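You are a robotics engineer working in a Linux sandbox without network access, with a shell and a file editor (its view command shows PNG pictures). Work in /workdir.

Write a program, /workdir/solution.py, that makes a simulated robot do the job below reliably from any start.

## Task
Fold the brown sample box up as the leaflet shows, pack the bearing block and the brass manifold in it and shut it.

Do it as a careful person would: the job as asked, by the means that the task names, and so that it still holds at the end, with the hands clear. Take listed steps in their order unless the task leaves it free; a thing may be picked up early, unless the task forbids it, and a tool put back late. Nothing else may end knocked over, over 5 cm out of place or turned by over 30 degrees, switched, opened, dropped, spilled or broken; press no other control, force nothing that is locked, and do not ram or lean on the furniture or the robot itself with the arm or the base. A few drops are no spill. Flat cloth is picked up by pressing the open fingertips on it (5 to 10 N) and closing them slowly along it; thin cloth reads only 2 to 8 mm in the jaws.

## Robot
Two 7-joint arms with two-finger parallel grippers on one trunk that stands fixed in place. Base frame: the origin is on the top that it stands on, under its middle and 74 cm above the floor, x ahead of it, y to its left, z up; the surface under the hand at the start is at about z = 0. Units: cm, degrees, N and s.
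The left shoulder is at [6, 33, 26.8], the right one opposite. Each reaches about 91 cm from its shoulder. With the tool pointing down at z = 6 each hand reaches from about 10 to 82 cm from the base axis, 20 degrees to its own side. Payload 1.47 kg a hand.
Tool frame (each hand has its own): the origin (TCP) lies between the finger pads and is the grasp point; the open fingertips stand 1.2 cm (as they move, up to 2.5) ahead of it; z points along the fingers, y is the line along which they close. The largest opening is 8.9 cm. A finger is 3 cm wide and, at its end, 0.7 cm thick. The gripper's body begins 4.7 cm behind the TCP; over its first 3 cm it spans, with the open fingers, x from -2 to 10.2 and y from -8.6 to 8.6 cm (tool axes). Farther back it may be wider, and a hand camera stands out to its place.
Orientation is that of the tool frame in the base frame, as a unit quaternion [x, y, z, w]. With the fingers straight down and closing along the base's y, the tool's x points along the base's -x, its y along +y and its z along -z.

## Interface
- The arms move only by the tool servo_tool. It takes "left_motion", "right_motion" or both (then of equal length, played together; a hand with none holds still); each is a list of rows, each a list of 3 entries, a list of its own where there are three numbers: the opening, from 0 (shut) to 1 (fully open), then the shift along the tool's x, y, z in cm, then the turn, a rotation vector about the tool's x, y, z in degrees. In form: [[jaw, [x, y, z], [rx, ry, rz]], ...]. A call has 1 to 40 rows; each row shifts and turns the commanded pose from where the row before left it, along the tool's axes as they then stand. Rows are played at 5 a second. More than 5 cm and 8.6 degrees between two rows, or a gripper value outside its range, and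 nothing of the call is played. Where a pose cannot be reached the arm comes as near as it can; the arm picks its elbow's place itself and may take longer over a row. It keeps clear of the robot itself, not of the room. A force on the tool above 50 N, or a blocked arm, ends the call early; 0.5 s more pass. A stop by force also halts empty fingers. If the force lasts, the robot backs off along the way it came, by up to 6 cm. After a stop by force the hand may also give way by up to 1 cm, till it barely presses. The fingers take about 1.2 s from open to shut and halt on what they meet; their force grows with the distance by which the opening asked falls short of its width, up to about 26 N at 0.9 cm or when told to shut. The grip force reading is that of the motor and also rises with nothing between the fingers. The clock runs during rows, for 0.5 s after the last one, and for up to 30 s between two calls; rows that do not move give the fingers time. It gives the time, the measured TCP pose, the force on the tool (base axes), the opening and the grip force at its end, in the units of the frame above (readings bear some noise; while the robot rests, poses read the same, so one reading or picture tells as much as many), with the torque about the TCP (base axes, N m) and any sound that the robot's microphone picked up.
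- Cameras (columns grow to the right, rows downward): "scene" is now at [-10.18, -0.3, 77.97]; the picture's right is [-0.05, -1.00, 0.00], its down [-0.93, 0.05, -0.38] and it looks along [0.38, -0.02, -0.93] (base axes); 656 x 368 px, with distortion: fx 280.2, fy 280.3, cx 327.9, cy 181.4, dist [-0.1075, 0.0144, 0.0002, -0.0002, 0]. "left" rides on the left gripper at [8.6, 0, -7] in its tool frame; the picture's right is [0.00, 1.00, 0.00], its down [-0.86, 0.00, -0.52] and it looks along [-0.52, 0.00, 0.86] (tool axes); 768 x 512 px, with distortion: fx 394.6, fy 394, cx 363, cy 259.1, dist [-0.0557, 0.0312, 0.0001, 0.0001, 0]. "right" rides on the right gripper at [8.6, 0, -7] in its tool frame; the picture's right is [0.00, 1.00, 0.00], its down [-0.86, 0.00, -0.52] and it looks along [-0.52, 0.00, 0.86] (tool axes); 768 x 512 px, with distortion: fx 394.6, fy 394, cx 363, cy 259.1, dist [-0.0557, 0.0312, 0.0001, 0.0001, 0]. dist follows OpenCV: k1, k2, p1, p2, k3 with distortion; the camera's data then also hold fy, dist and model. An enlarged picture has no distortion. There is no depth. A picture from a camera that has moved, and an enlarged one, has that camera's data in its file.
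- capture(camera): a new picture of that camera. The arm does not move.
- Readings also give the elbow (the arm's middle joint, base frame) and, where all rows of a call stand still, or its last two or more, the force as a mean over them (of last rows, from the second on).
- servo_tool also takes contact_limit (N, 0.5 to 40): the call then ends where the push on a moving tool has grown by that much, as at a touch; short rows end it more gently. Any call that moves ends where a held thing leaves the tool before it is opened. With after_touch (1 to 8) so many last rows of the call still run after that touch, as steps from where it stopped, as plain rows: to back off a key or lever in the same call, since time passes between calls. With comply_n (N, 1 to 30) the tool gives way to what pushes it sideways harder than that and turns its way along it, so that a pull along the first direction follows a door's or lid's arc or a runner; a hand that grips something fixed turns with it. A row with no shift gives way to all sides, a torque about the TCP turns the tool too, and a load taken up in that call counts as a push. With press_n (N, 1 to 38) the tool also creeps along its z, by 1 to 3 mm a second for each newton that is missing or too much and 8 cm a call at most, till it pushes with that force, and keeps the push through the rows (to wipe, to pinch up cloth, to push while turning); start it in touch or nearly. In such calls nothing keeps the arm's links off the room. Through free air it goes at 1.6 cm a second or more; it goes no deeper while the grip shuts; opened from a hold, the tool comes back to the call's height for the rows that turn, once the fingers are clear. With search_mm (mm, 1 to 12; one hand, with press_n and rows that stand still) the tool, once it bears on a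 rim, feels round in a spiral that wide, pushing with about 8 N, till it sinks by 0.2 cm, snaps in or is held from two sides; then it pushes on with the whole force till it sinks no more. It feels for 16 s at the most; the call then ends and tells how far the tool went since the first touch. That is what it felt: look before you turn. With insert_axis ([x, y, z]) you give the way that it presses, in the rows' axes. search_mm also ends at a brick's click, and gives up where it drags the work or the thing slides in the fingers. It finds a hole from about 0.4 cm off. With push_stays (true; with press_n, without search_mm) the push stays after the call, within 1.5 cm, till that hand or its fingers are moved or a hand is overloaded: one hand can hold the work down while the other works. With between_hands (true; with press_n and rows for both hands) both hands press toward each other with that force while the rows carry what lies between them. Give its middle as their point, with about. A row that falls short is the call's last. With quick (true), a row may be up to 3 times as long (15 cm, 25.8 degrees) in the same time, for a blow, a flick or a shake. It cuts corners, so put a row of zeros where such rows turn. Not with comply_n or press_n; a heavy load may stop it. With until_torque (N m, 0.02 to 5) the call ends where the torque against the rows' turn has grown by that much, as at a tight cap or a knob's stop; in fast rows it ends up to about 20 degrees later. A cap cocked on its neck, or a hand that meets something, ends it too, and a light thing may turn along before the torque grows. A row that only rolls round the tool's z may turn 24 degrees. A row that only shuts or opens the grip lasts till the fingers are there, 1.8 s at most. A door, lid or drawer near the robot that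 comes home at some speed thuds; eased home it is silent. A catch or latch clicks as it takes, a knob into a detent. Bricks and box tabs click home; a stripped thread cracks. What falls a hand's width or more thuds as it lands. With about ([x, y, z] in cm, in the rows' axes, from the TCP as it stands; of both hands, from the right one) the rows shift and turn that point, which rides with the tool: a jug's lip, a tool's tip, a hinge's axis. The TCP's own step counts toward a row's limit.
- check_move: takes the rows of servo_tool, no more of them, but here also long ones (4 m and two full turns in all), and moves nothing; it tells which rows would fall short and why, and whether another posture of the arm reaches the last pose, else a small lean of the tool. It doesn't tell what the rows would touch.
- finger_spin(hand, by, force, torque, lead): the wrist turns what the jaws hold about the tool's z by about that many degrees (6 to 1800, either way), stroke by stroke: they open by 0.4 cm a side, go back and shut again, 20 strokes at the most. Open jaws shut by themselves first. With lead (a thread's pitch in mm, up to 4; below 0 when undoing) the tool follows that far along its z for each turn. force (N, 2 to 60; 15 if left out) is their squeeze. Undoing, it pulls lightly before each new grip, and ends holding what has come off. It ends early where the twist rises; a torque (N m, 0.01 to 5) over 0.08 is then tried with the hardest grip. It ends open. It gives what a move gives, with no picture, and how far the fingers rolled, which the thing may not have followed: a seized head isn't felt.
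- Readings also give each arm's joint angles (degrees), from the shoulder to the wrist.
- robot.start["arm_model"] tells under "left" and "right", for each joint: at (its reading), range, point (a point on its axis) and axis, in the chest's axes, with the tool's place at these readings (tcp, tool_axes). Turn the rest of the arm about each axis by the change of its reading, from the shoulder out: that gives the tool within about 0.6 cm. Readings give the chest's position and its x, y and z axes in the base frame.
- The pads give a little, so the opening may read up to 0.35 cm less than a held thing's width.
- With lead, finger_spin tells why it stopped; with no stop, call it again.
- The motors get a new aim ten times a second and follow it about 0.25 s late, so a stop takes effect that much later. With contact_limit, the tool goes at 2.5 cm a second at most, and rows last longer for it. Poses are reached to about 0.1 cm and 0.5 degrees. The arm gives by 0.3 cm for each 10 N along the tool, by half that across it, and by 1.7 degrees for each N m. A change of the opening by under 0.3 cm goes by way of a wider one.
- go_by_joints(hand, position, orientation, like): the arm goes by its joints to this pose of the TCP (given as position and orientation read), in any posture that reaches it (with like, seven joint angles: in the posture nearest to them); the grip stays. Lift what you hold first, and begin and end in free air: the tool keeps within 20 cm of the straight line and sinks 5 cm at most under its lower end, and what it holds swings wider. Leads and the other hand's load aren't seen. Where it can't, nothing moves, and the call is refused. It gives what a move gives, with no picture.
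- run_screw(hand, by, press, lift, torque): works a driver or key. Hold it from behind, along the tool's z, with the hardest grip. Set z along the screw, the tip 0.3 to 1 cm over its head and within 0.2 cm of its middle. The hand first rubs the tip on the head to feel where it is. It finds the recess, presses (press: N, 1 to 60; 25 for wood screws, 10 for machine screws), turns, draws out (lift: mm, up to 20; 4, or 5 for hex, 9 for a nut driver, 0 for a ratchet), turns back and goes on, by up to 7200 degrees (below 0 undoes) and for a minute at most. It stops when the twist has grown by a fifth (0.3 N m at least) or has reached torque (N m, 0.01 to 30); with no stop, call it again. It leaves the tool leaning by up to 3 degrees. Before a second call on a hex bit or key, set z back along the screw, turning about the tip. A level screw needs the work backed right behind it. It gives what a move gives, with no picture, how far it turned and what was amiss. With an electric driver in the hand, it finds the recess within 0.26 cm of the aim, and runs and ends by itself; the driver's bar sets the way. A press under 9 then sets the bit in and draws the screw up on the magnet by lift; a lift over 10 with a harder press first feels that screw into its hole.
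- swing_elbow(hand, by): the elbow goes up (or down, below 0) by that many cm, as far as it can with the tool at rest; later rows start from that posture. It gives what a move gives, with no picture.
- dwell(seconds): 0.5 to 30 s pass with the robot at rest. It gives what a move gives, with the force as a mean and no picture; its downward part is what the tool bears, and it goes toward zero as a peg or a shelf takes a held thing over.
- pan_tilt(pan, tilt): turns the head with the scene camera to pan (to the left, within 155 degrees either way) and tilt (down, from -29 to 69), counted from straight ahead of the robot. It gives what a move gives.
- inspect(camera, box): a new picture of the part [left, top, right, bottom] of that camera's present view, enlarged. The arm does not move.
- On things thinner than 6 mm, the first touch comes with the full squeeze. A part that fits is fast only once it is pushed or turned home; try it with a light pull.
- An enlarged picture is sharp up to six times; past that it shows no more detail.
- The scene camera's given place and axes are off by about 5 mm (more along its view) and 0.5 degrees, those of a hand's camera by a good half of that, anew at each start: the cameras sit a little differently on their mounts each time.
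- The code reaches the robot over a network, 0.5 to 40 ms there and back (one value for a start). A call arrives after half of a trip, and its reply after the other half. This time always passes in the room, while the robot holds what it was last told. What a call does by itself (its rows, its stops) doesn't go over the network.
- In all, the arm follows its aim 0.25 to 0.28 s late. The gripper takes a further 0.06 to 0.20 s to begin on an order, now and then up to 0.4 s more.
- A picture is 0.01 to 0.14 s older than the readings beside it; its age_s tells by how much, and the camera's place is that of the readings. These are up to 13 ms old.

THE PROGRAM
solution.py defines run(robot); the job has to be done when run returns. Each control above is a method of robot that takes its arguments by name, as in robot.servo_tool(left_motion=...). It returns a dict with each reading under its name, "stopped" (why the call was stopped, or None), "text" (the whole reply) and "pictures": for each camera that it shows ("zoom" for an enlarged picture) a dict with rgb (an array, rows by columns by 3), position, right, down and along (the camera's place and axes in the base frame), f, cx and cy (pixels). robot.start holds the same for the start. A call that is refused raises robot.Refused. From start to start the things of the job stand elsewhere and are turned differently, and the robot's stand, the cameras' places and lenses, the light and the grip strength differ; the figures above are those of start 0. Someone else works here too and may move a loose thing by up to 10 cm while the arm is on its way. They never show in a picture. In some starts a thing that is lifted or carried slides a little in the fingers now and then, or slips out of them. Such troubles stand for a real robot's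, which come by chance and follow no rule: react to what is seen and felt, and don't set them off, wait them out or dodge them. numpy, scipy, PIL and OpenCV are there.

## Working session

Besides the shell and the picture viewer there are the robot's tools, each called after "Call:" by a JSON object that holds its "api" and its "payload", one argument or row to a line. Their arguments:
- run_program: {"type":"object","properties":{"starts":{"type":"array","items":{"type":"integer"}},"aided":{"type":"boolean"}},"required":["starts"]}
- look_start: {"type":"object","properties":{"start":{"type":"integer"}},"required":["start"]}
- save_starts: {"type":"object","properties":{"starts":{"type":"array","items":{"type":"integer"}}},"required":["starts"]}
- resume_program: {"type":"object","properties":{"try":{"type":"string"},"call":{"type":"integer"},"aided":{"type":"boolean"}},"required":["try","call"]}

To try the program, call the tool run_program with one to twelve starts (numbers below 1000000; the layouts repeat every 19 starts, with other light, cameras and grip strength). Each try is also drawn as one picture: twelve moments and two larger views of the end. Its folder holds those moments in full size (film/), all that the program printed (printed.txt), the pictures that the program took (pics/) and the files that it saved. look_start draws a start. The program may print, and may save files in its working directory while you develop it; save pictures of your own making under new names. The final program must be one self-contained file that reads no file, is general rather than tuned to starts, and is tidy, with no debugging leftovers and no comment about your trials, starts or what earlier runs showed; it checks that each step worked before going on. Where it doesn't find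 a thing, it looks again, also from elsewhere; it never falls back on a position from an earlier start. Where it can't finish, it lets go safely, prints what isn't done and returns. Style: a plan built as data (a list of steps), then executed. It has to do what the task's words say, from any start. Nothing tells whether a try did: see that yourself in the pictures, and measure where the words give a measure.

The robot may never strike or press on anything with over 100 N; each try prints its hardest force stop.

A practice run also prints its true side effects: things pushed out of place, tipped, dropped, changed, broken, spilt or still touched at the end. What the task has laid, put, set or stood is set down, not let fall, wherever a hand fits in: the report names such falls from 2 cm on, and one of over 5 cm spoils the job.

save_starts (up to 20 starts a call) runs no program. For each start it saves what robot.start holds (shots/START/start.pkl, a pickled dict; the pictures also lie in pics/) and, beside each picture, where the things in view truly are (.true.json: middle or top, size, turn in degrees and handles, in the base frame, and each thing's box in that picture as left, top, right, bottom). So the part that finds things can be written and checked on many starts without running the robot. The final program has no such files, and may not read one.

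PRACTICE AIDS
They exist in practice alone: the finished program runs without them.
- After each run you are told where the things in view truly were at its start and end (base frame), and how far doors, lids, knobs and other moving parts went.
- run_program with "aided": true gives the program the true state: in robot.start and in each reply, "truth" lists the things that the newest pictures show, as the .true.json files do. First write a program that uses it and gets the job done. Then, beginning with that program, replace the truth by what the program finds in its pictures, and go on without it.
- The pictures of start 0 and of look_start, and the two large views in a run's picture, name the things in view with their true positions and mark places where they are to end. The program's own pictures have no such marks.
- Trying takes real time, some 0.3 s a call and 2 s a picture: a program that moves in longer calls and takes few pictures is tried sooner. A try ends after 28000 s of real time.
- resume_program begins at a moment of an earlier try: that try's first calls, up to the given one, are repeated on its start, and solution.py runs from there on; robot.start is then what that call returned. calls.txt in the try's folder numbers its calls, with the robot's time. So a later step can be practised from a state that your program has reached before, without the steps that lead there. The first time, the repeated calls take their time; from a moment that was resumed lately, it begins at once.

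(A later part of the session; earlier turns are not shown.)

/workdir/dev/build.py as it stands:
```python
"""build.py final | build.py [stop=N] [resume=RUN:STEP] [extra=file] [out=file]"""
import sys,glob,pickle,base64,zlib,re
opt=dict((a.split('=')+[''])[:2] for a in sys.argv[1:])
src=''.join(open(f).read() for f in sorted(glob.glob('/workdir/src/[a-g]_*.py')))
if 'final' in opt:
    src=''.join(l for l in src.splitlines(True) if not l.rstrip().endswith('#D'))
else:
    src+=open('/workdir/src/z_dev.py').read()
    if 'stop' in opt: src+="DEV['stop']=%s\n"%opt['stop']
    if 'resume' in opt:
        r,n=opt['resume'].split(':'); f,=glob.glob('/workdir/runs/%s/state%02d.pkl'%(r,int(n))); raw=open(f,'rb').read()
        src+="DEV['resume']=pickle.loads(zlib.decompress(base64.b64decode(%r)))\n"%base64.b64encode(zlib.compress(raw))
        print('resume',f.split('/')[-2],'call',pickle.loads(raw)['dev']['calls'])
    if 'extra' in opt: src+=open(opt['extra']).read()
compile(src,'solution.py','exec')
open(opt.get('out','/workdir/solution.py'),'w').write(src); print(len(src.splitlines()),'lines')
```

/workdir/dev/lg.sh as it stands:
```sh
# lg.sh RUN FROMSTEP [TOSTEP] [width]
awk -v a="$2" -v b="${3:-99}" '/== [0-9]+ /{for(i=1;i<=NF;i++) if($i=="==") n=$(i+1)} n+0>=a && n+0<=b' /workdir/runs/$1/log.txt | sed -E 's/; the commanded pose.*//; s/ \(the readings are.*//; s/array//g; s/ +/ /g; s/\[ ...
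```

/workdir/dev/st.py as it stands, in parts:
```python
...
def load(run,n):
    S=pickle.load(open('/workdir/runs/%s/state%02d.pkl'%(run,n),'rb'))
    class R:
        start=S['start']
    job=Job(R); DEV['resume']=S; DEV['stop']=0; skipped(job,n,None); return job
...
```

View /tmp/packed_097.png

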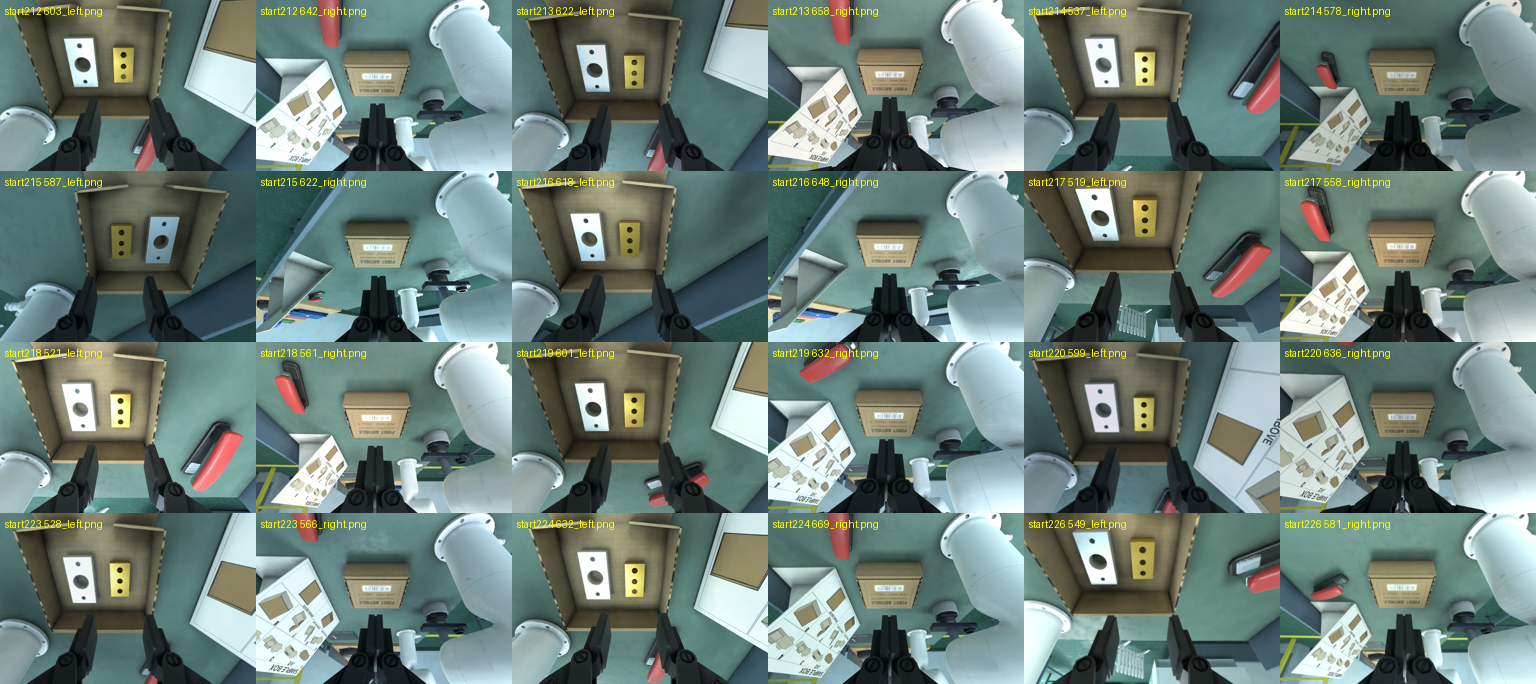

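View /tmp/ends_097_0.png

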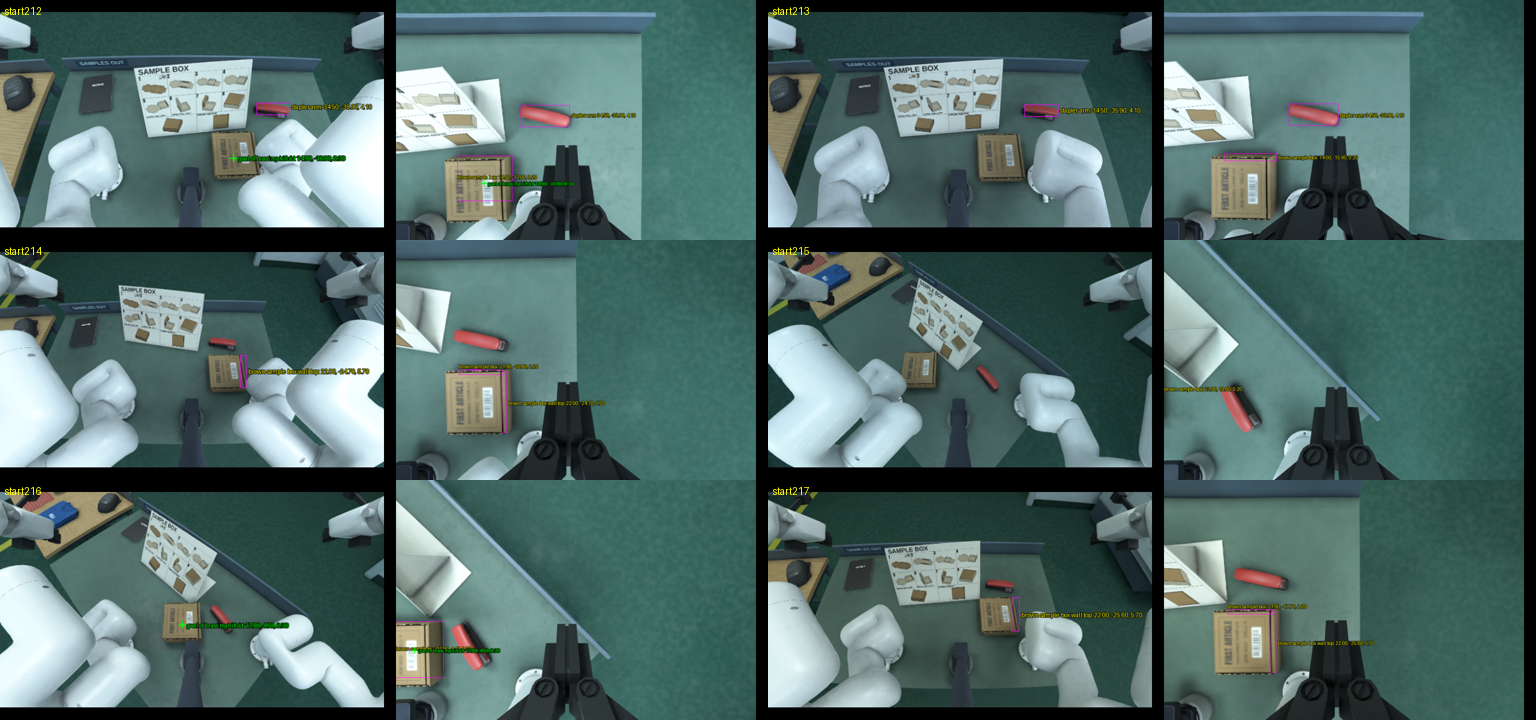

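View /tmp/ends_097_1.png

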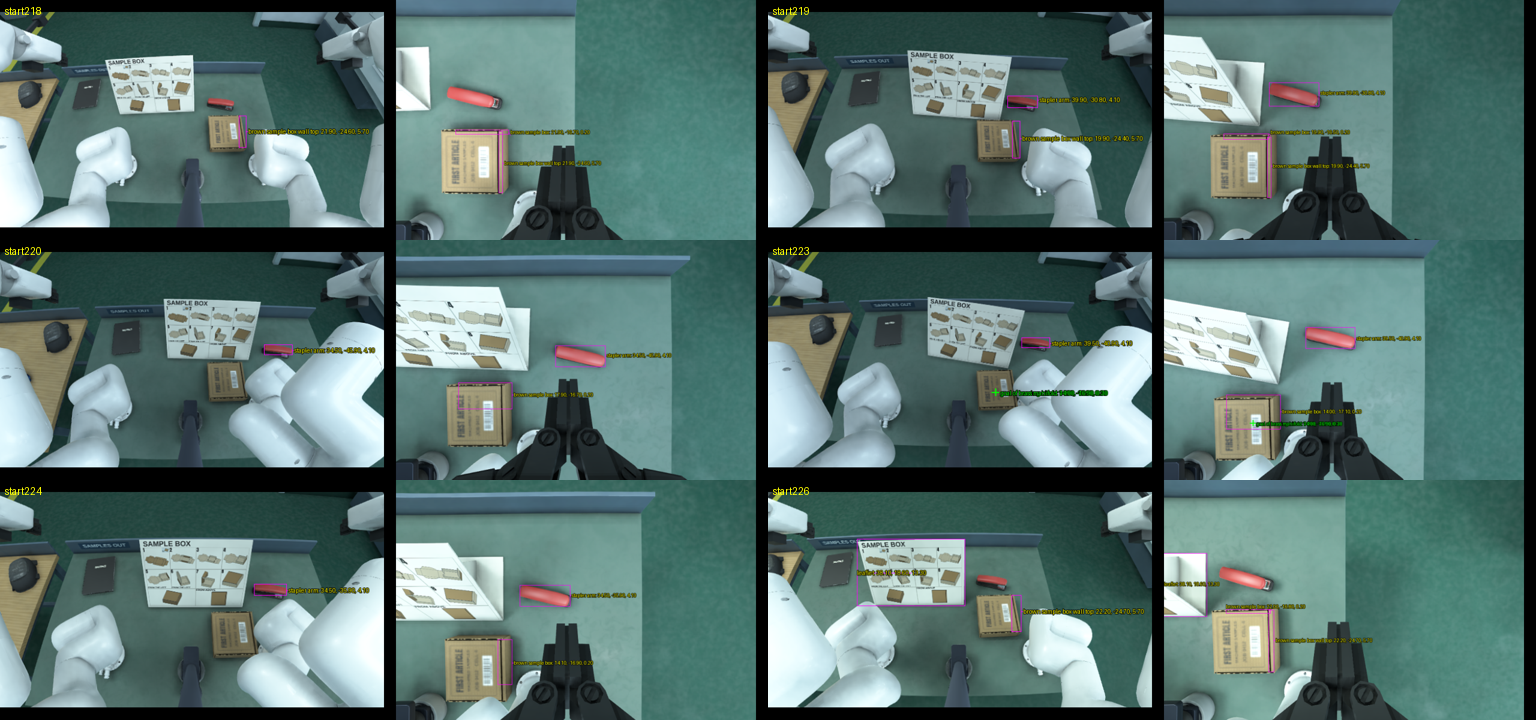

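Call:
{"api": "run_program", "payload": {
  "starts": [221,222,225,227,228,229,230,234,235,236,238,242]
}}

```text
start 221: the program ran to its end; ended at 1004 s after 557 calls; force stops 0; side effects: none; picture: runs/098_start221/film.png
truly, at the start (base frame, cm): brown sample box middle [1.7, -17.7, 0.2], turned -4.0 degrees; bearing block middle [50.9, -42.0, 0.9], turned -179.0 degrees; brown sample box inside top [1.7, -17.5, 0.3], turned -4.0 degrees; brass manifold middle [33.9, 26.1, 0.9], turned -66.0 degrees; leaflet middle [39.3, -8.5, 13.3], turned -86.0 degrees; stapler arm middle [39.5, -40.9, 4.1], turned to -0.0 degrees (shut 0.0, open 9.0); stapler middle [39.5, -41.0, 1.6], turned 77.0 degrees; brown sample box right back ear middle [13.9, -7.9, 0.2], turned to 0.0 degrees (shut 90.0, open 0.0); brown sample box right lid wing middle [13.6, 3.1, 0.2], turned to 0.0 degrees (shut 90.0, open 0.0); brown sample box right side middle [13.0, -18.6, 0.2], turned to -0.0 degrees (shut 90.0, open 0.0)
truly, at the end (base frame, cm): brown sample box middle [18.1, -16.2, 0.2], turned 0.0 degrees; stapler arm middle [39.5, -40.9, 4.1], turned to -0.0 degrees (shut 0.0, open 9.0)
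truly, parts that move: stapler arm turns from 0 (shut) to 9 (open) degrees: -0 at the start, -0 to -0 on the way, -0 at the end; brown sample box right back ear turns from 90 (shut) to 0 (open) degrees: 0 at the start, -22.8 to 146.4 on the way, 89.5 at the end; brown sample box right lid wing turns from 90 (shut) to 0 (open) degrees: 0 at the start, 0 to 156.4 on the way, 92.2 at the end; brown sample box right side turns from 90 (shut) to 0 (open) degrees: -0 at the start, -0.1 to 144.5 on the way, 90 at the end; brown sample box lid flap turns from 90 (shut) to 0 (open) degrees: 0 at the start, 0 to 112.6 on the way, 87.7 at the end; brown sample box lid turns from 90 (shut) to 0 (open) degrees: 0 at the start, -0.7 to 92 on the way, 92 at the end; brown sample box back wall turns from 90 (shut) to 0 (open) degrees: -0 at the start, -0.4 to 90.5 on the way, 87.7 at the end; brown sample box left lid wing turns from 90 (shut) to 0 (open) degrees: 0 at the start, 0 to 154.9 on the way, 91.2 at the end
The box is folded, packed and shut.

start 222: the program ran to its end; ended at 1076 s after 613 calls; force stops 1, the hardest at 50 N; side effects: none; picture: runs/098_start222/film.png
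truly, at the start (base frame, cm): brown sample box middle [15.6, -2.5, 0.2], turned 7.0 degrees; bearing block middle [56.1, -35.2, 0.9], turned -60.0 degrees; brown sample box inside top [15.6, -2.4, 0.3], turned 7.0 degrees; brass manifold middle [26.1, 29.0, 0.9], turned -147.0 degrees; leaflet middle [44.9, 3.0, 13.3], turned -92.0 degrees; stapler arm middle [39.5, -30.9, 4.1], turned to -0.0 degrees (shut 0.0, open 9.0); stapler middle [39.5, -31.0, 1.6], turned 77.0 degrees; brown sample box right front ear middle [28.2, -11.8, 0.2], turned to -0.0 degrees (shut 90.0, open 0.0); brown sample box right back ear middle [25.6, 9.5, 0.2], turned to 0.0 degrees (shut 90.0, open 0.0); brown sample box right lid wing middle [23.1, 20.2, 0.2], turned to 0.0 degrees (shut 90.0, open 0.0); brown sample box inner wall middle [17.7, -19.5, 0.2], turned to -0.0 degrees (shut 90.0, open 0.0); brown sample box right side middle [26.9, -1.1, 0.2], turned to -0.0 degrees (shut 90.0, open 0.0); brown sample box wall top middle [17.3, -16.5, 0.2], turned to -0.0 degrees (shut 90.0, open 0.0); brown sample box front wall middle [16.9, -13.4, 0.2], turned to -0.0 degrees (shut 90.0, open 0.0); brown sample box back wall middle [14.2, 8.3, 0.2], turned to -0.0 degrees (shut 90.0, open 0.0); brown sample box lid middle [12.9, 18.6, 0.2], turned to 0.0 degrees (shut 90.0, open 0.0)
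truly, at the end (base frame, cm): brown sample box middle [23.8, -16.1, 0.2], turned 1.0 degrees; brown sample box wall top middle [24.0, -23.9, 5.7], turned to 82.5 degrees (shut 90.0, open 0.0); stapler arm middle [39.5, -30.7, 4.1], turned to -0.0 degrees (shut 0.0, open 9.0)
truly, parts that move: stapler arm turns from 0 (shut) to 9 (open) degrees: -0 at the start, -0 to -0 on the way, -0 at the end; brown sample box right front ear turns from 90 (shut) to 0 (open) degrees: -0 at the start, -19.2 to 146.5 on the way, 89.6 at the end; brown sample box right back ear turns from 90 (shut) to 0 (open) degrees: 0 at the start, -19.1 to 146.9 on the way, 89.5 at the end; brown sample box right lid wing turns from 90 (shut) to 0 (open) degrees: 0 at the start, 0 to 157.9 on the way, 92.9 at the end; brown sample box inner wall turns from 90 (shut) to 0 (open) degrees: -0 at the start, -0 to 109.6 on the way, 96.7 at the end; brown sample box right side turns from 90 (shut) to 0 (open) degrees: -0 at the start, -0 to 143.2 on the way, 90.1 at the end; brown sample box wall top turns from 90 (shut) to 0 (open) degrees: -0 at the start, -1 to 98.1 on the way, 82.5 at the end; brown sample box front wall turns from 90 (shut) to 0 (open) degrees: -0 at the start, -0.1 to 92 on the way, 89.5 at the end
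Trying to clear the work area: the manifold is not in the fingers.
Trying to fold up the near side wall: stopped in row 3 (right hand): the force on the tool passed its limit at 50 N (the readings are from after the stop); the commanded pose is now the measured one.
The box is folded, packed and shut.

start 225: the program ran to its end; ended at 1137 s after 642 calls; force stops 1, the hardest at 50 N; side effects: none; picture: runs/098_start225/film.png
truly, at the start (base frame, cm): brown sample box middle [5.1, 16.6, 0.2], turned -4.0 degrees; bearing block middle [50.1, -0.6, 0.9], turned 117.0 degrees; brown sample box inside top [5.1, 16.8, 0.3], turned -4.0 degrees; brass manifold middle [25.9, 45.6, 0.9], turned -89.0 degrees; leaflet middle [30.7, 16.5, 13.3], turned -95.0 degrees; stapler arm middle [34.5, -15.9, 4.1], turned to -0.0 degrees (shut 0.0, open 9.0); stapler middle [34.5, -16.0, 1.6], turned 77.0 degrees; brown sample box lid flap middle [7.6, 47.7, 0.2], turned to 0.0 degrees (shut 90.0, open 0.0); brown sample box right side middle [16.5, 15.7, 0.2], turned to -0.0 degrees (shut 90.0, open 0.0); brown sample box right front ear middle [15.6, 5.0, 0.2], turned to -0.0 degrees (shut 90.0, open 0.0); brown sample box right back ear middle [17.3, 26.4, 0.2], turned to 0.0 degrees (shut 90.0, open 0.0)
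truly, at the end (base frame, cm): brown sample box middle [15.9, -16.6, 0.2], turned 0.0 degrees
truly, parts that move: stapler arm turns from 0 (shut) to 9 (open) degrees: -0 at the start, -0 to -0 on the way, -0 at the end; brown sample box lid flap turns from 90 (shut) to 0 (open) degrees: 0 at the start, 0 to 115.2 on the way, 87.8 at the end; brown sample box right side turns from 90 (shut) to 0 (open) degrees: -0 at the start, -0 to 143.4 on the way, 90 at the end; brown sample box right front ear turns from 90 (shut) to 0 (open) degrees: -0 at the start, -19.5 to 147.9 on the way, 89.6 at the end; brown sample box right back ear turns from 90 (shut) to 0 (open) degrees: 0 at the start, -19.5 to 148.3 on the way, 89.5 at the end; brown sample box lid turns from 90 (shut) to 0 (open) degrees: 0 at the start, -0.7 to 91.9 on the way, 91.9 at the end; brown sample box back wall turns from 90 (shut) to 0 (open) degrees: -0 at the start, -0 to 90.5 on the way, 87.7 at the end; brown sample box left lid wing turns from 90 (shut) to 0 (open) degrees: 0 at the start, 0 to 156 on the way, 91.8 at the end
Trying to fold up the near side wall: stopped in row 6 (right hand): the force on the tool passed its limit at 50 N (the readings are from after the stop); the commanded pose is now the measured one.
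The box is folded, packed and shut.

start 227: the program ran to its end; ended at 985 s after 531 calls; force stops 2, the hardest at 50 N; side effects: none; picture: runs/098_start227/film.png
truly, at the start (base frame, cm): brown sample box middle [11.0, -16.6, 0.2], turned -15.0 degrees; bearing block middle [55.7, -48.2, 0.9], turned -129.0 degrees; brown sample box inside top [11.0, -16.4, 0.3], turned -15.0 degrees; brass manifold middle [25.2, 18.3, 0.9], turned 166.0 degrees; leaflet middle [45.6, -9.3, 13.3], turned -95.0 degrees; stapler arm middle [39.5, -40.9, 4.1], turned to -0.0 degrees (shut 0.0, open 9.0); stapler middle [39.5, -41.0, 1.6], turned 77.0 degrees; brown sample box right lid wing middle [26.5, 1.7, 0.2], turned to 0.0 degrees (shut 90.0, open 0.0); brown sample box right back ear middle [24.7, -9.1, 0.2], turned to 0.0 degrees (shut 90.0, open 0.0); brown sample box right side middle [22.0, -19.5, 0.2], turned to -0.0 degrees (shut 90.0, open 0.0); brown sample box right front ear middle [19.2, -29.9, 0.2], turned to -0.0 degrees (shut 90.0, open 0.0); brown sample box lid middle [16.4, 4.0, 0.2], turned to 0.0 degrees (shut 90.0, open 0.0); brown sample box back wall middle [13.7, -6.0, 0.2], turned to -0.0 degrees (shut 90.0, open 0.0); brown sample box lid flap middle [18.9, 13.6, 0.2], turned to 0.0 degrees (shut 90.0, open 0.0)
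truly, at the end (base frame, cm): brown sample box middle [23.8, -16.6, 0.2], turned 0.0 degrees; stapler arm middle [39.5, -40.9, 4.1], turned to -0.0 degrees (shut 0.0, open 9.0); brown sample box wall top middle [23.9, -24.4, 5.7], turned to 84.1 degrees (shut 90.0, open 0.0)
truly, parts that move: stapler arm turns from 0 (shut) to 9 (open) degrees: -0 at the start, -0 to -0 on the way, -0 at the end; brown sample box right lid wing turns from 90 (shut) to 0 (open) degrees: 0 at the start, 0 to 155.7 on the way, 91.7 at the end; brown sample box right back ear turns from 90 (shut) to 0 (open) degrees: 0 at the start, -17.5 to 147.4 on the way, 89.5 at the end; brown sample box right side turns from 90 (shut) to 0 (open) degrees: -0 at the start, -0 to 142.6 on the way, 90.1 at the end; brown sample box right front ear turns from 90 (shut) to 0 (open) degrees: -0 at the start, -17.6 to 147.1 on the way, 89.6 at the end; brown sample box lid turns from 90 (shut) to 0 (open) degrees: 0 at the start, -0.6 to 92.3 on the way, 92.3 at the end; brown sample box back wall turns from 90 (shut) to 0 (open) degrees: -0 at the start, -0 to 90.5 on the way, 87.7 at the end; brown sample box lid flap turns from 90 (shut) to 0 (open) degrees: 0 at the start, 0 to 114.4 on the way, 87.4 at the end
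The box is folded, packed and shut.

start 228: the program ran to its end; ended at 1077 s after 613 calls; force stops 0; side effects: none; picture: runs/098_start228/film.png
truly, at the start (base frame, cm): brown sample box middle [4.8, 15.9, 0.2], turned 2.0 degrees; bearing block middle [50.8, -12.7, 0.9], turned 148.0 degrees; brown sample box inside top [4.8, 16.0, 0.3], turned 2.0 degrees; brass manifold middle [23.6, 24.3, 0.9], turned 85.0 degrees; stapler arm middle [34.5, -10.9, 4.1], turned to -0.0 degrees (shut 0.0, open 9.0); stapler middle [34.5, -11.0, 1.6], turned 77.0 degrees; leaflet middle [39.2, 28.6, 13.3], turned -89.0 degrees; notebook middle [45.0, 71.0, 0.7], turned -82.0 degrees; brown sample box right front ear middle [16.6, 5.6, 0.2], turned to -0.0 degrees (shut 90.0, open 0.0); brown sample box right lid wing middle [14.3, 37.9, 0.2], turned to 0.0 degrees (shut 90.0, open 0.0)
truly, at the end (base frame, cm): brown sample box middle [17.9, -16.7, 0.2], turned 2.0 degrees; leaflet middle [39.6, 28.4, 13.3], turned -90.0 degrees; brown sample box wall top middle [18.1, -24.6, 5.7], turned to 83.7 degrees (shut 90.0, open 0.0)
truly, parts that move: stapler arm turns from 0 (shut) to 9 (open) degrees: -0 at the start, -0 to -0 on the way, -0 at the end; brown sample box right front ear turns from 90 (shut) to 0 (open) degrees: -0 at the start, -18.8 to 148 on the way, 89.6 at the end; brown sample box right lid wing turns from 90 (shut) to 0 (open) degrees: 0 at the start, 0 to 156.9 on the way, 92.3 at the end; brown sample box right side turns from 90 (shut) to 0 (open) degrees: -0 at the start, -0 to 143.1 on the way, 90 at the end; brown sample box right back ear turns from 90 (shut) to 0 (open) degrees: 0 at the start, -18.8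 to 146.6 on the way, 89.5 at the end; brown sample box wall top turns from 90 (shut) to 0 (open) degrees: -0 at the start, -0.4 to 98 on the way, 83.7 at the end; brown sample box inner wall turns from 90 (shut) to 0 (open) degrees: -0 at the start, -0 to 108.5 on the way, 95.5 at the end; brown sample box front wall turns from 90 (shut) to 0 (open) degrees: -0 at the start, -0.1 to 92.8 on the way, 89.5 at the end
Trying to clear the work area: the manifold is not in the fingers.
The box is folded, packed and shut.

start 229: the program ran to its end; ended at 1161 s after 674 calls; force stops 0; side effects: none; picture: runs/098_start229/film.png
truly, at the start (base frame, cm): brown sample box middle [-0.3, -16.4, 0.2], turned -9.0 degrees; bearing block middle [50.4, -42.5, 0.9], turned -180.0 degrees; brown sample box inside top [-0.3, -16.2, 0.3], turned -9.0 degrees; brass manifold middle [28.7, 32.1, 0.9], turned -148.0 degrees; leaflet middle [33.0, -0.2, 13.3], turned -94.0 degrees; stapler arm middle [34.5, -35.9, 4.1], turned to -0.0 degrees (shut 0.0, open 9.0); stapler middle [34.5, -36.0, 1.6], turned 77.0 degrees; brown sample box right back ear middle [12.5, -7.4, 0.2], turned to 0.0 degrees (shut 90.0, open 0.0); brown sample box right lid wing middle [13.1, 3.5, 0.2], turned to 0.0 degrees (shut 90.0, open 0.0); brown sample box right side middle [11.0, -18.1, 0.2], turned to -0.0 degrees (shut 90.0, open 0.0)
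truly, at the end (base frame, cm): brown sample box middle [11.9, -16.8, 0.2], turned 1.0 degrees; brown sample box inside top [11.9, -16.6, 0.3], turned 1.0 degrees; stapler arm middle [34.5, -35.9, 4.1], turned to -0.0 degrees (shut 0.0, open 9.0)
truly, parts that move: stapler arm turns from 0 (shut) to 9 (open) degrees: -0 at the start, -0 to -0 on the way, -0 at the end; brown sample box right back ear turns from 90 (shut) to 0 (open) degrees: 0 at the start, -21 to 147.2 on the way, 89.5 at the end; brown sample box right lid wing turns from 90 (shut) to 0 (open) degrees: 0 at the start, 0 to 159.1 on the way, 93.6 at the end; brown sample box right side turns from 90 (shut) to 0 (open) degrees: -0 at the start, -0.1 to 143.9 on the way, 90 at the end; brown sample box lid flap turns from 90 (shut) to 0 (open) degrees: 0 at the start, 0 to 115.3 on the way, 87.6 at the end; brown sample box lid turns from 90 (shut) to 0 (open) degrees: 0 at the start, -0.6 to 92.2 on the way, 92.2 at the end; brown sample box back wall turns from 90 (shut) to 0 (open) degrees: -0 at the start, -0.2 to 90.5 on the way, 87.7 at the end; brown sample box left lid wing turns from 90 (shut) to 0 (open) degrees: 0 at the start, 0 to 154.1 on the way, 90.3 at the end
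Trying to lay the blank out: a pose was out of reach.
Trying to pack the bearing block: what was held slipped from the fingers.
The box is folded, packed and shut.

start 230: the program ran to its end; ended at 928 s after 501 calls; force stops 1, the hardest at 50 N; side effects: none; picture: runs/098_start230/film.png
truly, at the start (base frame, cm): brown sample box middle [9.0, -14.2, 0.2], turned -1.0 degrees; bearing block middle [47.7, -43.6, 0.9], turned -88.0 degrees; brown sample box inside top [9.0, -14.0, 0.3], turned -1.0 degrees; brass manifold middle [26.8, 21.1, 0.9], turned 136.0 degrees; leaflet middle [47.7, -6.2, 13.3], turned -98.0 degrees; stapler arm middle [39.5, -40.9, 4.1], turned to -0.0 degrees (shut 0.0, open 9.0); stapler middle [39.5, -41.0, 1.6], turned 77.0 degrees; brown sample box right back ear middle [20.6, -3.6, 0.2], turned to 0.0 degrees (shut 90.0, open 0.0); brown sample box right side middle [20.4, -14.4, 0.2], turned to -0.0 degrees (shut 90.0, open 0.0); brown sample box right lid wing middle [19.7, 7.3, 0.2], turned to 0.0 degrees (shut 90.0, open 0.0); brown sample box right front ear middle [20.2, -25.1, 0.2], turned to -0.0 degrees (shut 90.0, open 0.0)
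truly, at the end (base frame, cm): brown sample box middle [23.9, -16.2, 0.2], turned 0.0 degrees; stapler arm middle [39.5, -40.9, 4.1], turned to -0.0 degrees (shut 0.0, open 9.0); brown sample box wall top middle [23.9, -24.1, 5.7], turned to 82.8 degrees (shut 90.0, open 0.0)
truly, parts that move: stapler arm turns from 0 (shut) to 9 (open) degrees: -0 at the start, -0 to -0 on the way, -0 at the end; brown sample box right back ear turns from 90 (shut) to 0 (open) degrees: 0 at the start, -21.6 to 147.5 on the way, 89.5 at the end; brown sample box right side turns from 90 (shut) to 0 (open) degrees: -0 at the start, -0 to 144.1 on the way, 90.3 at the end; brown sample box right lid wing turns from 90 (shut) to 0 (open) degrees: 0 at the start, 0 to 158 on the way, 93 at the end; brown sample box right front ear turns from 90 (shut) to 0 (open) degrees: -0 at the start, -21.6 to 148.8 on the way, 89.6 at the end; brown sample box lid flap turns from 90 (shut) to 0 (open) degrees: 0 at the start, 0 to 113.4 on the way, 87.9 at the end; brown sample box lid turns from 90 (shut) to 0 (open) degrees: 0 at the start, -0.7 to 91.9 on the way, 91.9 at the end; brown sample box back wall turns from 90 (shut) to 0 (open) degrees: -0 at the start, -0.3 to 90.5 on the way, 87.9 at the end
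The box is folded, packed and shut.

start 234: the program ran to its end; ended at 282 s after 92 calls; force stops 0; side effects: none; picture: runs/098_start234/film.png
truly, at the start (base frame, cm): brown sample box middle [24.7, 29.7, 0.2], turned -36.0 degrees; bearing block middle [36.7, -20.9, 0.9], turned 55.0 degrees; brown sample box inside top [24.8, 29.8, 0.3], turned -36.0 degrees; brass manifold middle [58.8, 42.0, 0.9], turned -41.0 degrees; leaflet middle [46.1, 9.1, 13.3], turned -133.0 degrees; brown sample box right front ear middle [27.8, 14.3, 0.2], turned to -0.0 degrees (shut 90.0, open 0.0); brown sample box right side middle [34.0, 23.0, 0.2], turned to -0.0 degrees (shut 90.0, open 0.0); brown sample box left lid wing middle [28.9, 53.3, 0.2], turned to 0.0 degrees (shut 90.0, open 0.0); brown sample box lid middle [37.1, 47.0, 0.2], turned to 0.0 degrees (shut 90.0, open 0.0); brown sample box lid flap middle [42.9, 55.1, 0.2], turned to 0.0 degrees (shut 90.0, open 0.0); brown sample box right back ear middle [40.3, 31.8, 0.2], turned to 0.0 degrees (shut 90.0, open 0.0); brown sample box back wall middle [31.1, 38.6, 0.2], turned to -0.0 degrees (shut 90.0, open 0.0); brown sample box left back ear middle [21.7, 45.1, 0.2], turned to 0.0 degrees (shut 90.0, open 0.0); brown sample box right lid wing middle [45.7, 41.3, 0.2], turned to 0.0 degrees (shut 90.0, open 0.0); brown sample box front wall middle [18.4, 20.8, 0.2], turned to -0.0 degrees (shut 90.0, open 0.0); stapler arm middle [20.3, -14.4, 4.1], turned to -0.0 degrees (shut 0.0, open 9.0)
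truly, at the end (base frame, cm): brown sample box middle [24.7, 29.7, 0.2], turned -36.0 degrees; bearing block middle [37.1, -14.4, 0.9], turned 55.0 degrees; brown sample box inside top [24.8, 29.8, 0.3], turned -36.0 degrees; brass manifold middle [58.8, 42.0, 0.9], turned -41.0 degrees
truly, parts that move: brown sample box right front ear turns from 90 (shut) to 0 (open) degrees: -0 at the start, -0 to -0 on the way, -0 at the end; brown sample box right side turns from 90 (shut) to 0 (open) degrees: -0 at the start, -0 to -0 on the way, -0 at the end; brown sample box left lid wing turns from 90 (shut) to 0 (open) degrees: 0 at the start, 0 to 0 on the way, 0 at the end; brown sample box lid turns from 90 (shut) to 0 (open) degrees: 0 at the start, 0 to 0 on the way, 0 at the end; brown sample box lid flap turns from 90 (shut) to 0 (open) degrees: 0 at the start, 0 to 0 on the way, 0 at the end; brown sample box right back ear turns from 90 (shut) to 0 (open) degrees: 0 at the start, 0 to 0 on the way, 0 at the end; brown sample box back wall turns from 90 (shut) to 0 (open) degrees: -0 at the start, -0 to -0 on the way, -0 at the end; brown sample box left back ear turns from 90 (shut) to 0 (open) degrees: 0 at the start, 0 to 0 on the way, 0 at the end
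Trying to clear the work area: found no way to get at the bearing block.
Trying to clear the work area: found no way to get at the bearing block.
Trying to clear the work area: found no way to get at the bearing block.
Trying to clear the work area: found no way to get at the bearing block.
Trying to clear the work area: found no way to get at the bearing block.
Not done: clear the work area; lay the blank out; fold up the near side wall; fold up the far side wall; fold in the far back ear; fold in the far front ear; straighten the far side wall; fold in the near front ear; fold in the near back ear; straighten the near side wall; fold up the front wall; roll the inner wall over the ears; click the tabs home; fold the back wall; fold the far wing; fold the near wing; fold the flap; set the box on its bottom; pack the bearing block; pack the manifold; shut the box; push the box aside; put back what was moved; take the hands away.

start 235: the program ran to its end; ended at 1079 s after 588 calls; force stops 0; side effects: none; picture: runs/098_start235/film.png
truly, at the start (base frame, cm): brown sample box middle [23.6, 26.1, 0.2], turned -63.0 degrees; bearing block middle [25.4, -23.1, 0.9], turned -111.0 degrees; brown sample box inside top [23.7, 26.2, 0.3], turned -63.0 degrees; brass manifold middle [55.4, 48.3, 0.9], turned -168.0 degrees; leaflet middle [49.4, 8.5, 13.3], turned -134.0 degrees; brown sample box right back ear middle [38.4, 20.9, 0.2], turned to 0.0 degrees (shut 90.0, open 0.0); brown sample box right side middle [28.8, 15.9, 0.2], turned to -0.0 degrees (shut 90.0, open 0.0); brown sample box right lid wing middle [47.5, 26.8, 0.2], turned to 0.0 degrees (shut 90.0, open 0.0); brown sample box left lid wing middle [38.1, 45.2,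 0.2], turned to 0.0 degrees (shut 90.0, open 0.0); brown sample box left back ear middle [27.9, 41.2, 0.2], turned to 0.0 degrees (shut 90.0, open 0.0); brown sample box back wall middle [33.3, 31.1, 0.2], turned to -0.0 degrees (shut 90.0, open 0.0); brown sample box right front ear middle [19.2, 11.0, 0.2], turned to -0.0 degrees (shut 90.0, open 0.0); brown sample box lid middle [42.5, 35.9, 0.2], turned to 0.0 degrees (shut 90.0, open 0.0); brown sample box lid flap middle [51.3, 40.4, 0.2], turned to 0.0 degrees (shut 90.0, open 0.0); stapler arm middle [20.3, -14.4, 4.1], turned to -0.0 degrees (shut 0.0, open 9.0); brown sample box left side middle [18.3, 36.2, 0.2], turned to -0.0 degrees (shut 90.0, open 0.0)
truly, at the end (base frame, cm): brown sample box middle [25.2, 21.7, 0.2], turned 2.0 degrees; brown sample box lid middle [25.2, 22.4, 5.7], turned to 92.1 degrees (shut 90.0, open 0.0)
truly, parts that move: brown sample box right back ear turns from 90 (shut) to 0 (open) degrees: 0 at the start, -17.4 to 146.5 on the way, 89.5 at the end; brown sample box right side turns from 90 (shut) to 0 (open) degrees: -0 at the start, -0.1 to 142.6 on the way, 89.7 at the end; brown sample box right lid wing turns from 90 (shut) to 0 (open) degrees: 0 at the start, 0 to 158.1 on the way, 93 at the end; brown sample box left lid wing turns from 90 (shut) to 0 (open) degrees: 0 at the start, 0 to 156.2 on the way, 91.6 at the end; brown sample box left back ear turns from 90 (shut) to 0 (open) degrees: 0 at the start, -26 to 146.2 on the way, 89.5 at the end; brown sample box back wall turns from 90 (shut) to 0 (open) degrees: -0 at the start, -0.1 to 90.5 on the way, 87.7 at the end; brown sample box right front ear turns from 90 (shut) to 0 (open) degrees: -0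 at the start, -17.5 to 147.5 on the way, 89.6 at the end; brown sample box lid turns from 90 (shut) to 0 (open) degrees: 0 at the start, -0.7 to 92.1 on the way, 92.1 at the end
Trying to push the box aside: the box is still in the way.
The box is folded, packed and shut.

start 236: the program ran to its end; ended at 1026 s after 555 calls; force stops 0; side effects: none; picture: runs/098_start236/film.png
truly, at the start (base frame, cm): brown sample box middle [16.5, -2.5, 0.2], turned 7.0 degrees; bearing block middle [57.7, -10.8, 0.9], turned 13.0 degrees; brown sample box inside top [16.5, -2.3, 0.3], turned 7.0 degrees; brass manifold middle [24.2, 43.5, 0.9], turned -47.0 degrees; leaflet middle [40.2, 11.9, 13.3], turned -85.0 degrees; stapler arm middle [39.5, -20.9, 4.1], turned to -0.0 degrees (shut 0.0, open 9.0); brown sample box right side middle [27.8, -1.0, 0.2], turned to -0.0 degrees (shut 90.0, open 0.0); brown sample box right front ear middle [29.2, -11.7, 0.2], turned to -0.0 degrees (shut 90.0, open 0.0); brown sample box right lid wing middle [24.1, 20.3, 0.2], turned to 0.0 degrees (shut 90.0, open 0.0); stapler middle [39.5, -21.0, 1.6], turned 77.0 degrees; brown sample box right back ear middle [26.5, 9.6, 0.2], turned to 0.0 degrees (shut 90.0, open 0.0); brown sample box front wall middle [17.9, -13.3, 0.2], turned to -0.0 degrees (shut 90.0, open 0.0); brown sample box wall top middle [18.3, -16.4, 0.2], turned to -0.0 degrees (shut 90.0, open 0.0); brown sample box lid middle [13.9, 18.7, 0.2], turned to 0.0 degrees (shut 90.0, open 0.0); brown sample box lid flap middle [12.6, 28.6, 0.2], turned to 0.0 degrees (shut 90.0, open 0.0); brown sample box inner wall middle [18.6, -19.4, 0.2], turned to -0.0 degrees (shut 90.0, open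 0.0)
truly, at the end (base frame, cm): brown sample box middle [21.9, -19.7, 0.2], turned 1.0 degrees; brown sample box wall top middle [22.0, -27.6, 5.7], turned to 84.3 degrees (shut 90.0, open 0.0)
truly, parts that move: stapler arm turns from 0 (shut) to 9 (open) degrees: -0 at the start, -0 to -0 on the way, -0 at the end; brown sample box right side turns from 90 (shut) to 0 (open) degrees: -0 at the start, -0 to 143.1 on the way, 90 at the end; brown sample box right front ear turns from 90 (shut) to 0 (open) degrees: -0 at the start, -18.8 to 146.8 on the way, 89.6 at the end; brown sample box right lid wing turns from 90 (shut) to 0 (open) degrees: 0 at the start, 0 to 158.2 on the way, 93.2 at the end; brown sample box right back ear turns from 90 (shut) to 0 (open) degrees: 0 at the start, -18.7 to 147.9 on the way, 89.5 at the end; brown sample box front wall turns from 90 (shut) to 0 (open) degrees: -0 at the start, -0.1 to 93.7 on the way, 89.5 at the end; brown sample box wall top turns from 90 (shut) to 0 (open) degrees: -0 at the start, -0 to 98.1 on the way, 84.3 at the end; brown sample box lid turns from 90 (shut) to 0 (open) degrees: 0 at the start, -0.6 to 91.9 on the way, 91.8 at the end
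The box is folded, packed and shut.

start 238: the program ran to its end; ended at 1057 s after 562 calls; force stops 1, the hardest at 50 N; side effects: none; picture: runs/098_start238/film.png
truly, at the start (base frame, cm): brown sample box middle [15.3, -13.6, 0.2], turned 2.0 degrees; bearing block middle [59.3, -10.3, 0.9], turned 134.0 degrees; brown sample box inside top [15.3, -13.4, 0.3], turned 2.0 degrees; brass manifold middle [30.4, 34.0, 0.9], turned 74.0 degrees; leaflet middle [41.2, 0.6, 13.3], turned -95.0 degrees; stapler arm middle [39.5, -30.9, 4.1], turned to -0.0 degrees (shut 0.0, open 9.0); stapler middle [39.5, -31.0, 1.6], turned 77.0 degrees; brown sample box right lid wing middle [24.7, 8.5, 0.2], turned to 0.0 degrees (shut 90.0, open 0.0); brown sample box right back ear middle [26.2, -2.4, 0.2], turned to 0.0 degrees (shut 90.0, open 0.0); brown sample box right front ear middle [27.1, -23.9, 0.2], turned to -0.0 degrees (shut 90.0, open 0.0); brown sample box lid flap middle [14.0, 17.6, 0.2], turned to 0.0 degrees (shut 90.0, open 0.0); brown sample box lid middle [14.4, 7.7, 0.2], turned to 0.0 degrees (shut 90.0, open 0.0); brown sample box right side middle [26.7, -13.1, 0.2], turned to -0.0 degrees (shut 90.0, open 0.0); brown sample box back wall middle [14.8, -2.7, 0.2], turned to -0.0 degrees (shut 90.0, open 0.0)
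truly, at the end (base frame, cm): brown sample box middle [17.9, -16.7, 0.2], turned 1.0 degrees; stapler arm middle [40.0, -31.1, 4.1], turned to -0.0 degrees (shut 0.0, open 9.0); brown sample box wall top middle [18.1, -24.6, 5.7], turned to 83.3 degrees (shut 90.0, open 0.0)
truly, parts that move: stapler arm turns from 0 (shut) to 9 (open) degrees: -0 at the start, -0 to -0 on the way, -0 at the end; brown sample box right lid wing turns from 90 (shut) to 0 (open) degrees: 0 at the start, 0 to 158.1 on the way, 92.9 at the end; brown sample box right back ear turns from 90 (shut) to 0 (open) degrees: 0 at the start, -19.8 to 147.2 on the way, 89.5 at the end; brown sample box right front ear turns from 90 (shut) to 0 (open) degrees: -0 at the start, -19.9 to 147.9 on the way, 89.6 at the end; brown sample box lid flap turns from 90 (shut) to 0 (open) degrees: 0 at the start, 0 to 114 on the way, 87.7 at the end; brown sample box lid turns from 90 (shut) to 0 (open) degrees: 0 at the start, -0.7 to 92 on the way, 92 at the end; brown sample box right side turns from 90 (shut) to 0 (open) degrees: -0 at the start, -0.1 to 143.5 on the way, 89.9 at the end; brown sample box back wall turns from 90 (shut) to 0 (open) degrees: -0 at the start, -0.1 to 90.5 on the way, 87.7 at the end
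The box is folded, packed and shut.

start 242: the program ran to its end; ended at 1022 s after 557 calls; force stops 2, the hardest at 50 N; side effects: none; picture: runs/098_start242/film.png
truly, at the start (base frame, cm): brown sample box middle [9.9, -17.8, 0.2], turned 3.0 degrees; bearing block middle [56.5, -15.1, 0.9], turned 87.0 degrees; brown sample box inside top [9.9, -17.7, 0.3], turned 3.0 degrees; brass manifold middle [26.5, 24.6, 0.9], turned -21.0 degrees; leaflet middle [38.6, -6.1, 13.3], turned -101.0 degrees; stapler arm middle [39.5, -40.9, 4.1], turned to -0.0 degrees (shut 0.0, open 9.0); stapler middle [39.5, -41.0, 1.6], turned 77.0 degrees; brown sample box right front ear middle [21.9, -27.9, 0.2], turned to -0.0 degrees (shut 90.0, open 0.0); brown sample box right side middle [21.3, -17.2, 0.2], turned to -0.0 degrees (shut 90.0, open 0.0); brown sample box wall top middle [10.7, -31.8, 0.2], turned to -0.0 degrees (shut 90.0, open 0.0); brown sample box inner wall middle [10.9, -34.9, 0.2], turned to -0.0 degrees (shut 90.0, open 0.0); brown sample box front wall middle [10.5, -28.7, 0.2], turned to -0.0 degrees (shut 90.0, open 0.0); brown sample box right back ear middle [20.6, -6.4, 0.2], turned to 0.0 degrees (shut 90.0, open 0.0); brown sample box right lid wing middle [18.9, 4.4, 0.2], turned to 0.0 degrees (shut 90.0, open 0.0)
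truly, at the end (base frame, cm): brown sample box middle [15.9, -11.5, 0.2], turned 0.0 degrees; brown sample box inside top [15.9, -11.3, 0.3], turned 0.0 degrees; stapler arm middle [39.5, -40.9, 4.1], turned to -0.0 degrees (shut 0.0, open 9.0)
truly, parts that move: stapler arm turns from 0 (shut) to 9 (open) degrees: -0 at the start, -0 to -0 on the way, -0 at the end; brown sample box right front ear turns from 90 (shut) to 0 (open) degrees: -0 at the start, -18.2 to 148.4 on the way, 89.6 at the end; brown sample box right side turns from 90 (shut) to 0 (open) degrees: -0 at the start, -0 to 142.9 on the way, 90 at the end; brown sample box wall top turns from 90 (shut) to 0 (open) degrees: -0 at the start, -0 to 98.2 on the way, 82 at the end; brown sample box inner wall turns from 90 (shut) to 0 (open) degrees: -0 at the start, -0 to 109.8 on the way, 97.2 at the end; brown sample box front wall turns from 90 (shut) to 0 (open) degrees: -0 at the start, -0.1 to 93.8 on the way, 89.5 at the end; brown sample box right back ear turns from 90 (shut) to 0 (open) degrees: 0 at the start, -18.2 to 147.6 on the way, 89.5 at the end; brown sample box right lid wing turns from 90 (shut) to 0 (open) degrees: 0 at the start, 0 to 157.9 on the way, 92.7 at the end
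The box is folded, packed and shut.
```

View /workdir/runs/098_start234/film.png

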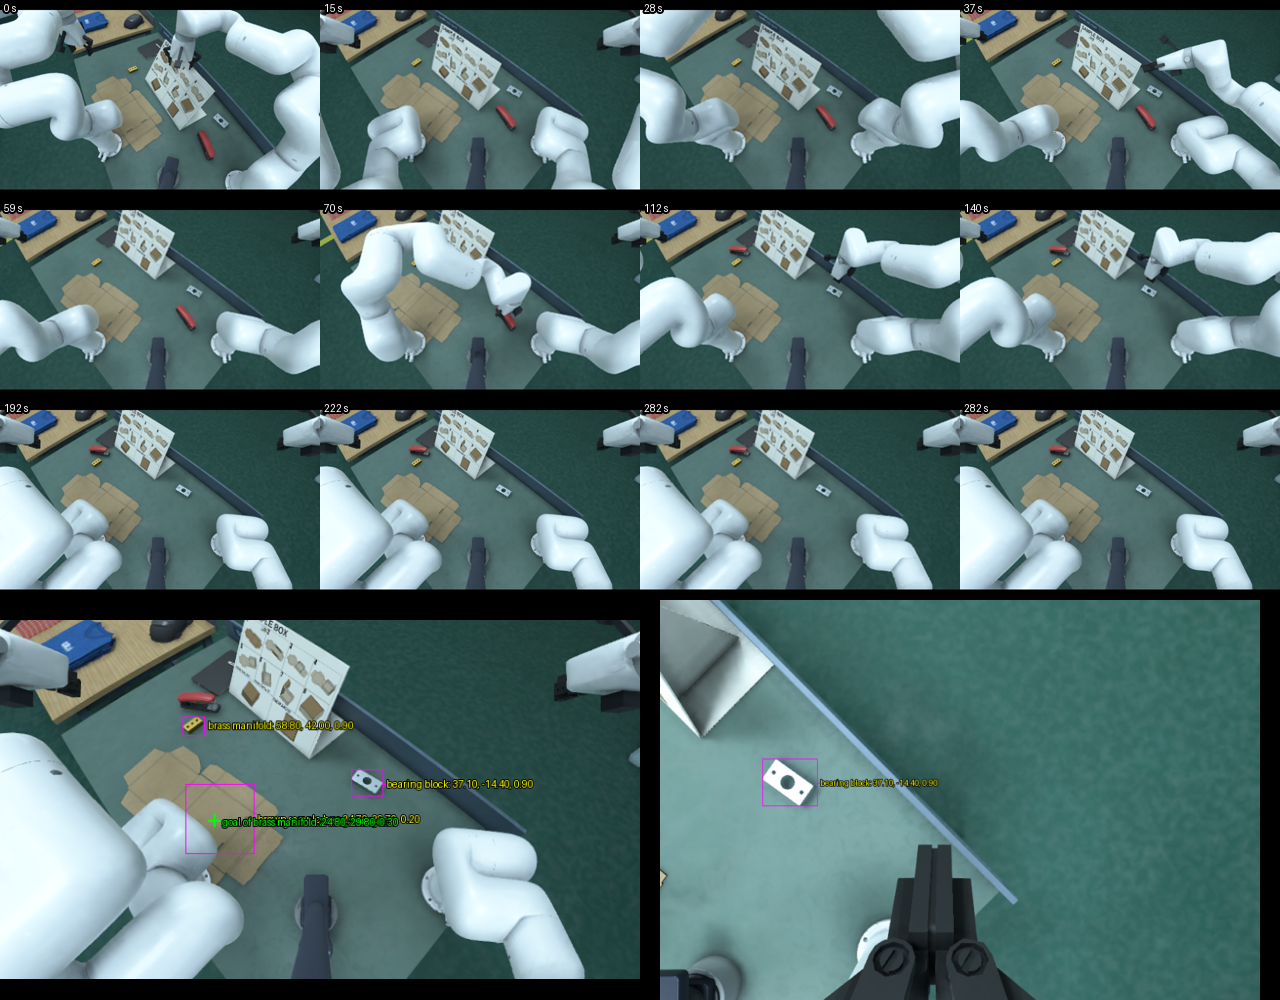

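```bash
cd /workdir; python dev/build.py out=/tmp/sol.py; ls runs/098_start234/pics | grep png | tr '\n' ' '; sh dev/lg.sh 092_start101 1 2 150 | grep -v "elbow\|true up\|by joints"; python - <<'E'
import glob,os,json
from PIL import Image, ImageDraw
fs=sorted(glob.glob('runs/098_start234/pics/*_right.png'))[1:9]
S=Image.new('RGB',(384*4,256*2))
for i,f in enumerate(fs):
    c=Image.open(f).convert('RGB').resize((384,256)); j=json.load(open(f[:-4]+'.json')); ImageDraw.Draw(c).text((5,5),os.path.basename(f)+str(j['position']),fill='yellow'); S.paste(c,((i%4)*384,(i//4)*256))
S.save('/tmp/p.png')
E
```

```text
2001 lines
000_left.png 000_right.png 000_scene.png 015_left.png 016_right.png 017_scene.png 022_left.png 023_right.png 034_scene.png 042_scene.png 052_left.png 062_left.png 076_right.png 087_right.png 097_left.png 098_right.png 099_scene.png 100_left.png 102_right.png 103_scene.png 104_left.png 106_right.png 107_scene.png 108_left.png 110_right.png 111_scene.png  22 == 1 move the leaflet away call 19 real 38
 22 leaflet to [67.44 10.64 -45.07] 44.49531573377159
 22 slide right [3.5 -20. 22.67] [-0.35 0.71 -0.61] [0.35 0.71 0.61] [67.44 10.64 -45.07]
 34 <6> leaflet (46.2 9.3 -43.1) err 0.09 0.18 -0.1 sh 0.96
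 44 >> stopped in row 2 (right hand): F changed by as much as was asked
 47 <7> leaflet (66.4 10.5 -45.0) err 0.14 0.26 -0.0 sh 0.94
 52 == 2 clear the work area call 38 real 74
 65 <8> stapler (20.5 -14.1 31.6) err 0.28 0.37 -0.4 sh 1.00
 65 carry stapler 0 left [68. 42. 77.84] z [0. 0. -1.] 21,-39,6 22,-32,6 23,-24,6 23,-17,6 24,-10,6 25,-2,6 25,5,6 26,12,6 27,20,6 27,27,6 28,34,6
 83 set l tip [68.03 41.95 0.19] err [0.03 -0.05 0.06] F [-1 0 -1] w 3.79 [4 46 -16 87 16 50 61]
 85 <9> stapler (68.0 42.0 77.6) err -0.01 0.44 -0.4 sh 1.00
 98 <10> bearing block (36.6 -21.1 55.5) err -0.10 -0.17 0.5 sh 1.00
 98 carry bearing block 0 right [26. -34. 100.23] z [-0.06 0.34 -0.94] 39,-35,6 40,-43,6 38,-50,6
 106 >> stopped in row 10 (right hand): the held thing left the tool
 106 TROUBLE what was held slipped from the fingers
 106 l tip [-2.75 32.29 37.47] err [0. 0. 0.] F [0 0 0] w 0.0 [-54 -28 6 125 29 64 -58]
 106 r tip [36.71 -51.33 4.12] err [0. 0. 0.] F [0 0 0] w 0.0 [2 -32 -26 175 6 45 -124]
 117 way 0 right 1.00 2.03 [28.33 -32.24 97.34]
 117 way 0 scene 1.00 1.43 [28.66 -32.25 98.29]
 117 way 0 right 1.00 1.20 [28.33 -32.24 97.71]
 117 way 0 right 1.00 0.99 [28.33 -32.24 96.75]
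 117 <13> bearing block (28.3 -32.2 97.3) err 0.03 -0.04 0.3 
 125 way 0 right 1.00 2.04 [28.38 -32.46 97.48]
 125 way 0 right 1.00 1.30 [28.38 -32.46 97.5]
 125 way 0 right 1.00 1.01 [28.38 -32.46 97.46]
 125 <14> bearing block (28.4 -32.5 97.5) err 0.08 -0.26 0.5 sh 1.00
 125 carry bearing block 0 right [26. -34. 97.34] z [-0.04 0.34 -0.94] 37,-48,6
 134 >> stopped in row 9 (right hand): F changed by as much as was asked
 134 set r tip [25.66 -30.84 0.65] err [0. 0. 0.] F [0 0 -1] w 4.41 [6 -24 -21 178 20 32 -127]
 137 <15> bearing block (26.1 -34.1 96.9) err 0.07 -0.25 -0.1 sh 1.00
```

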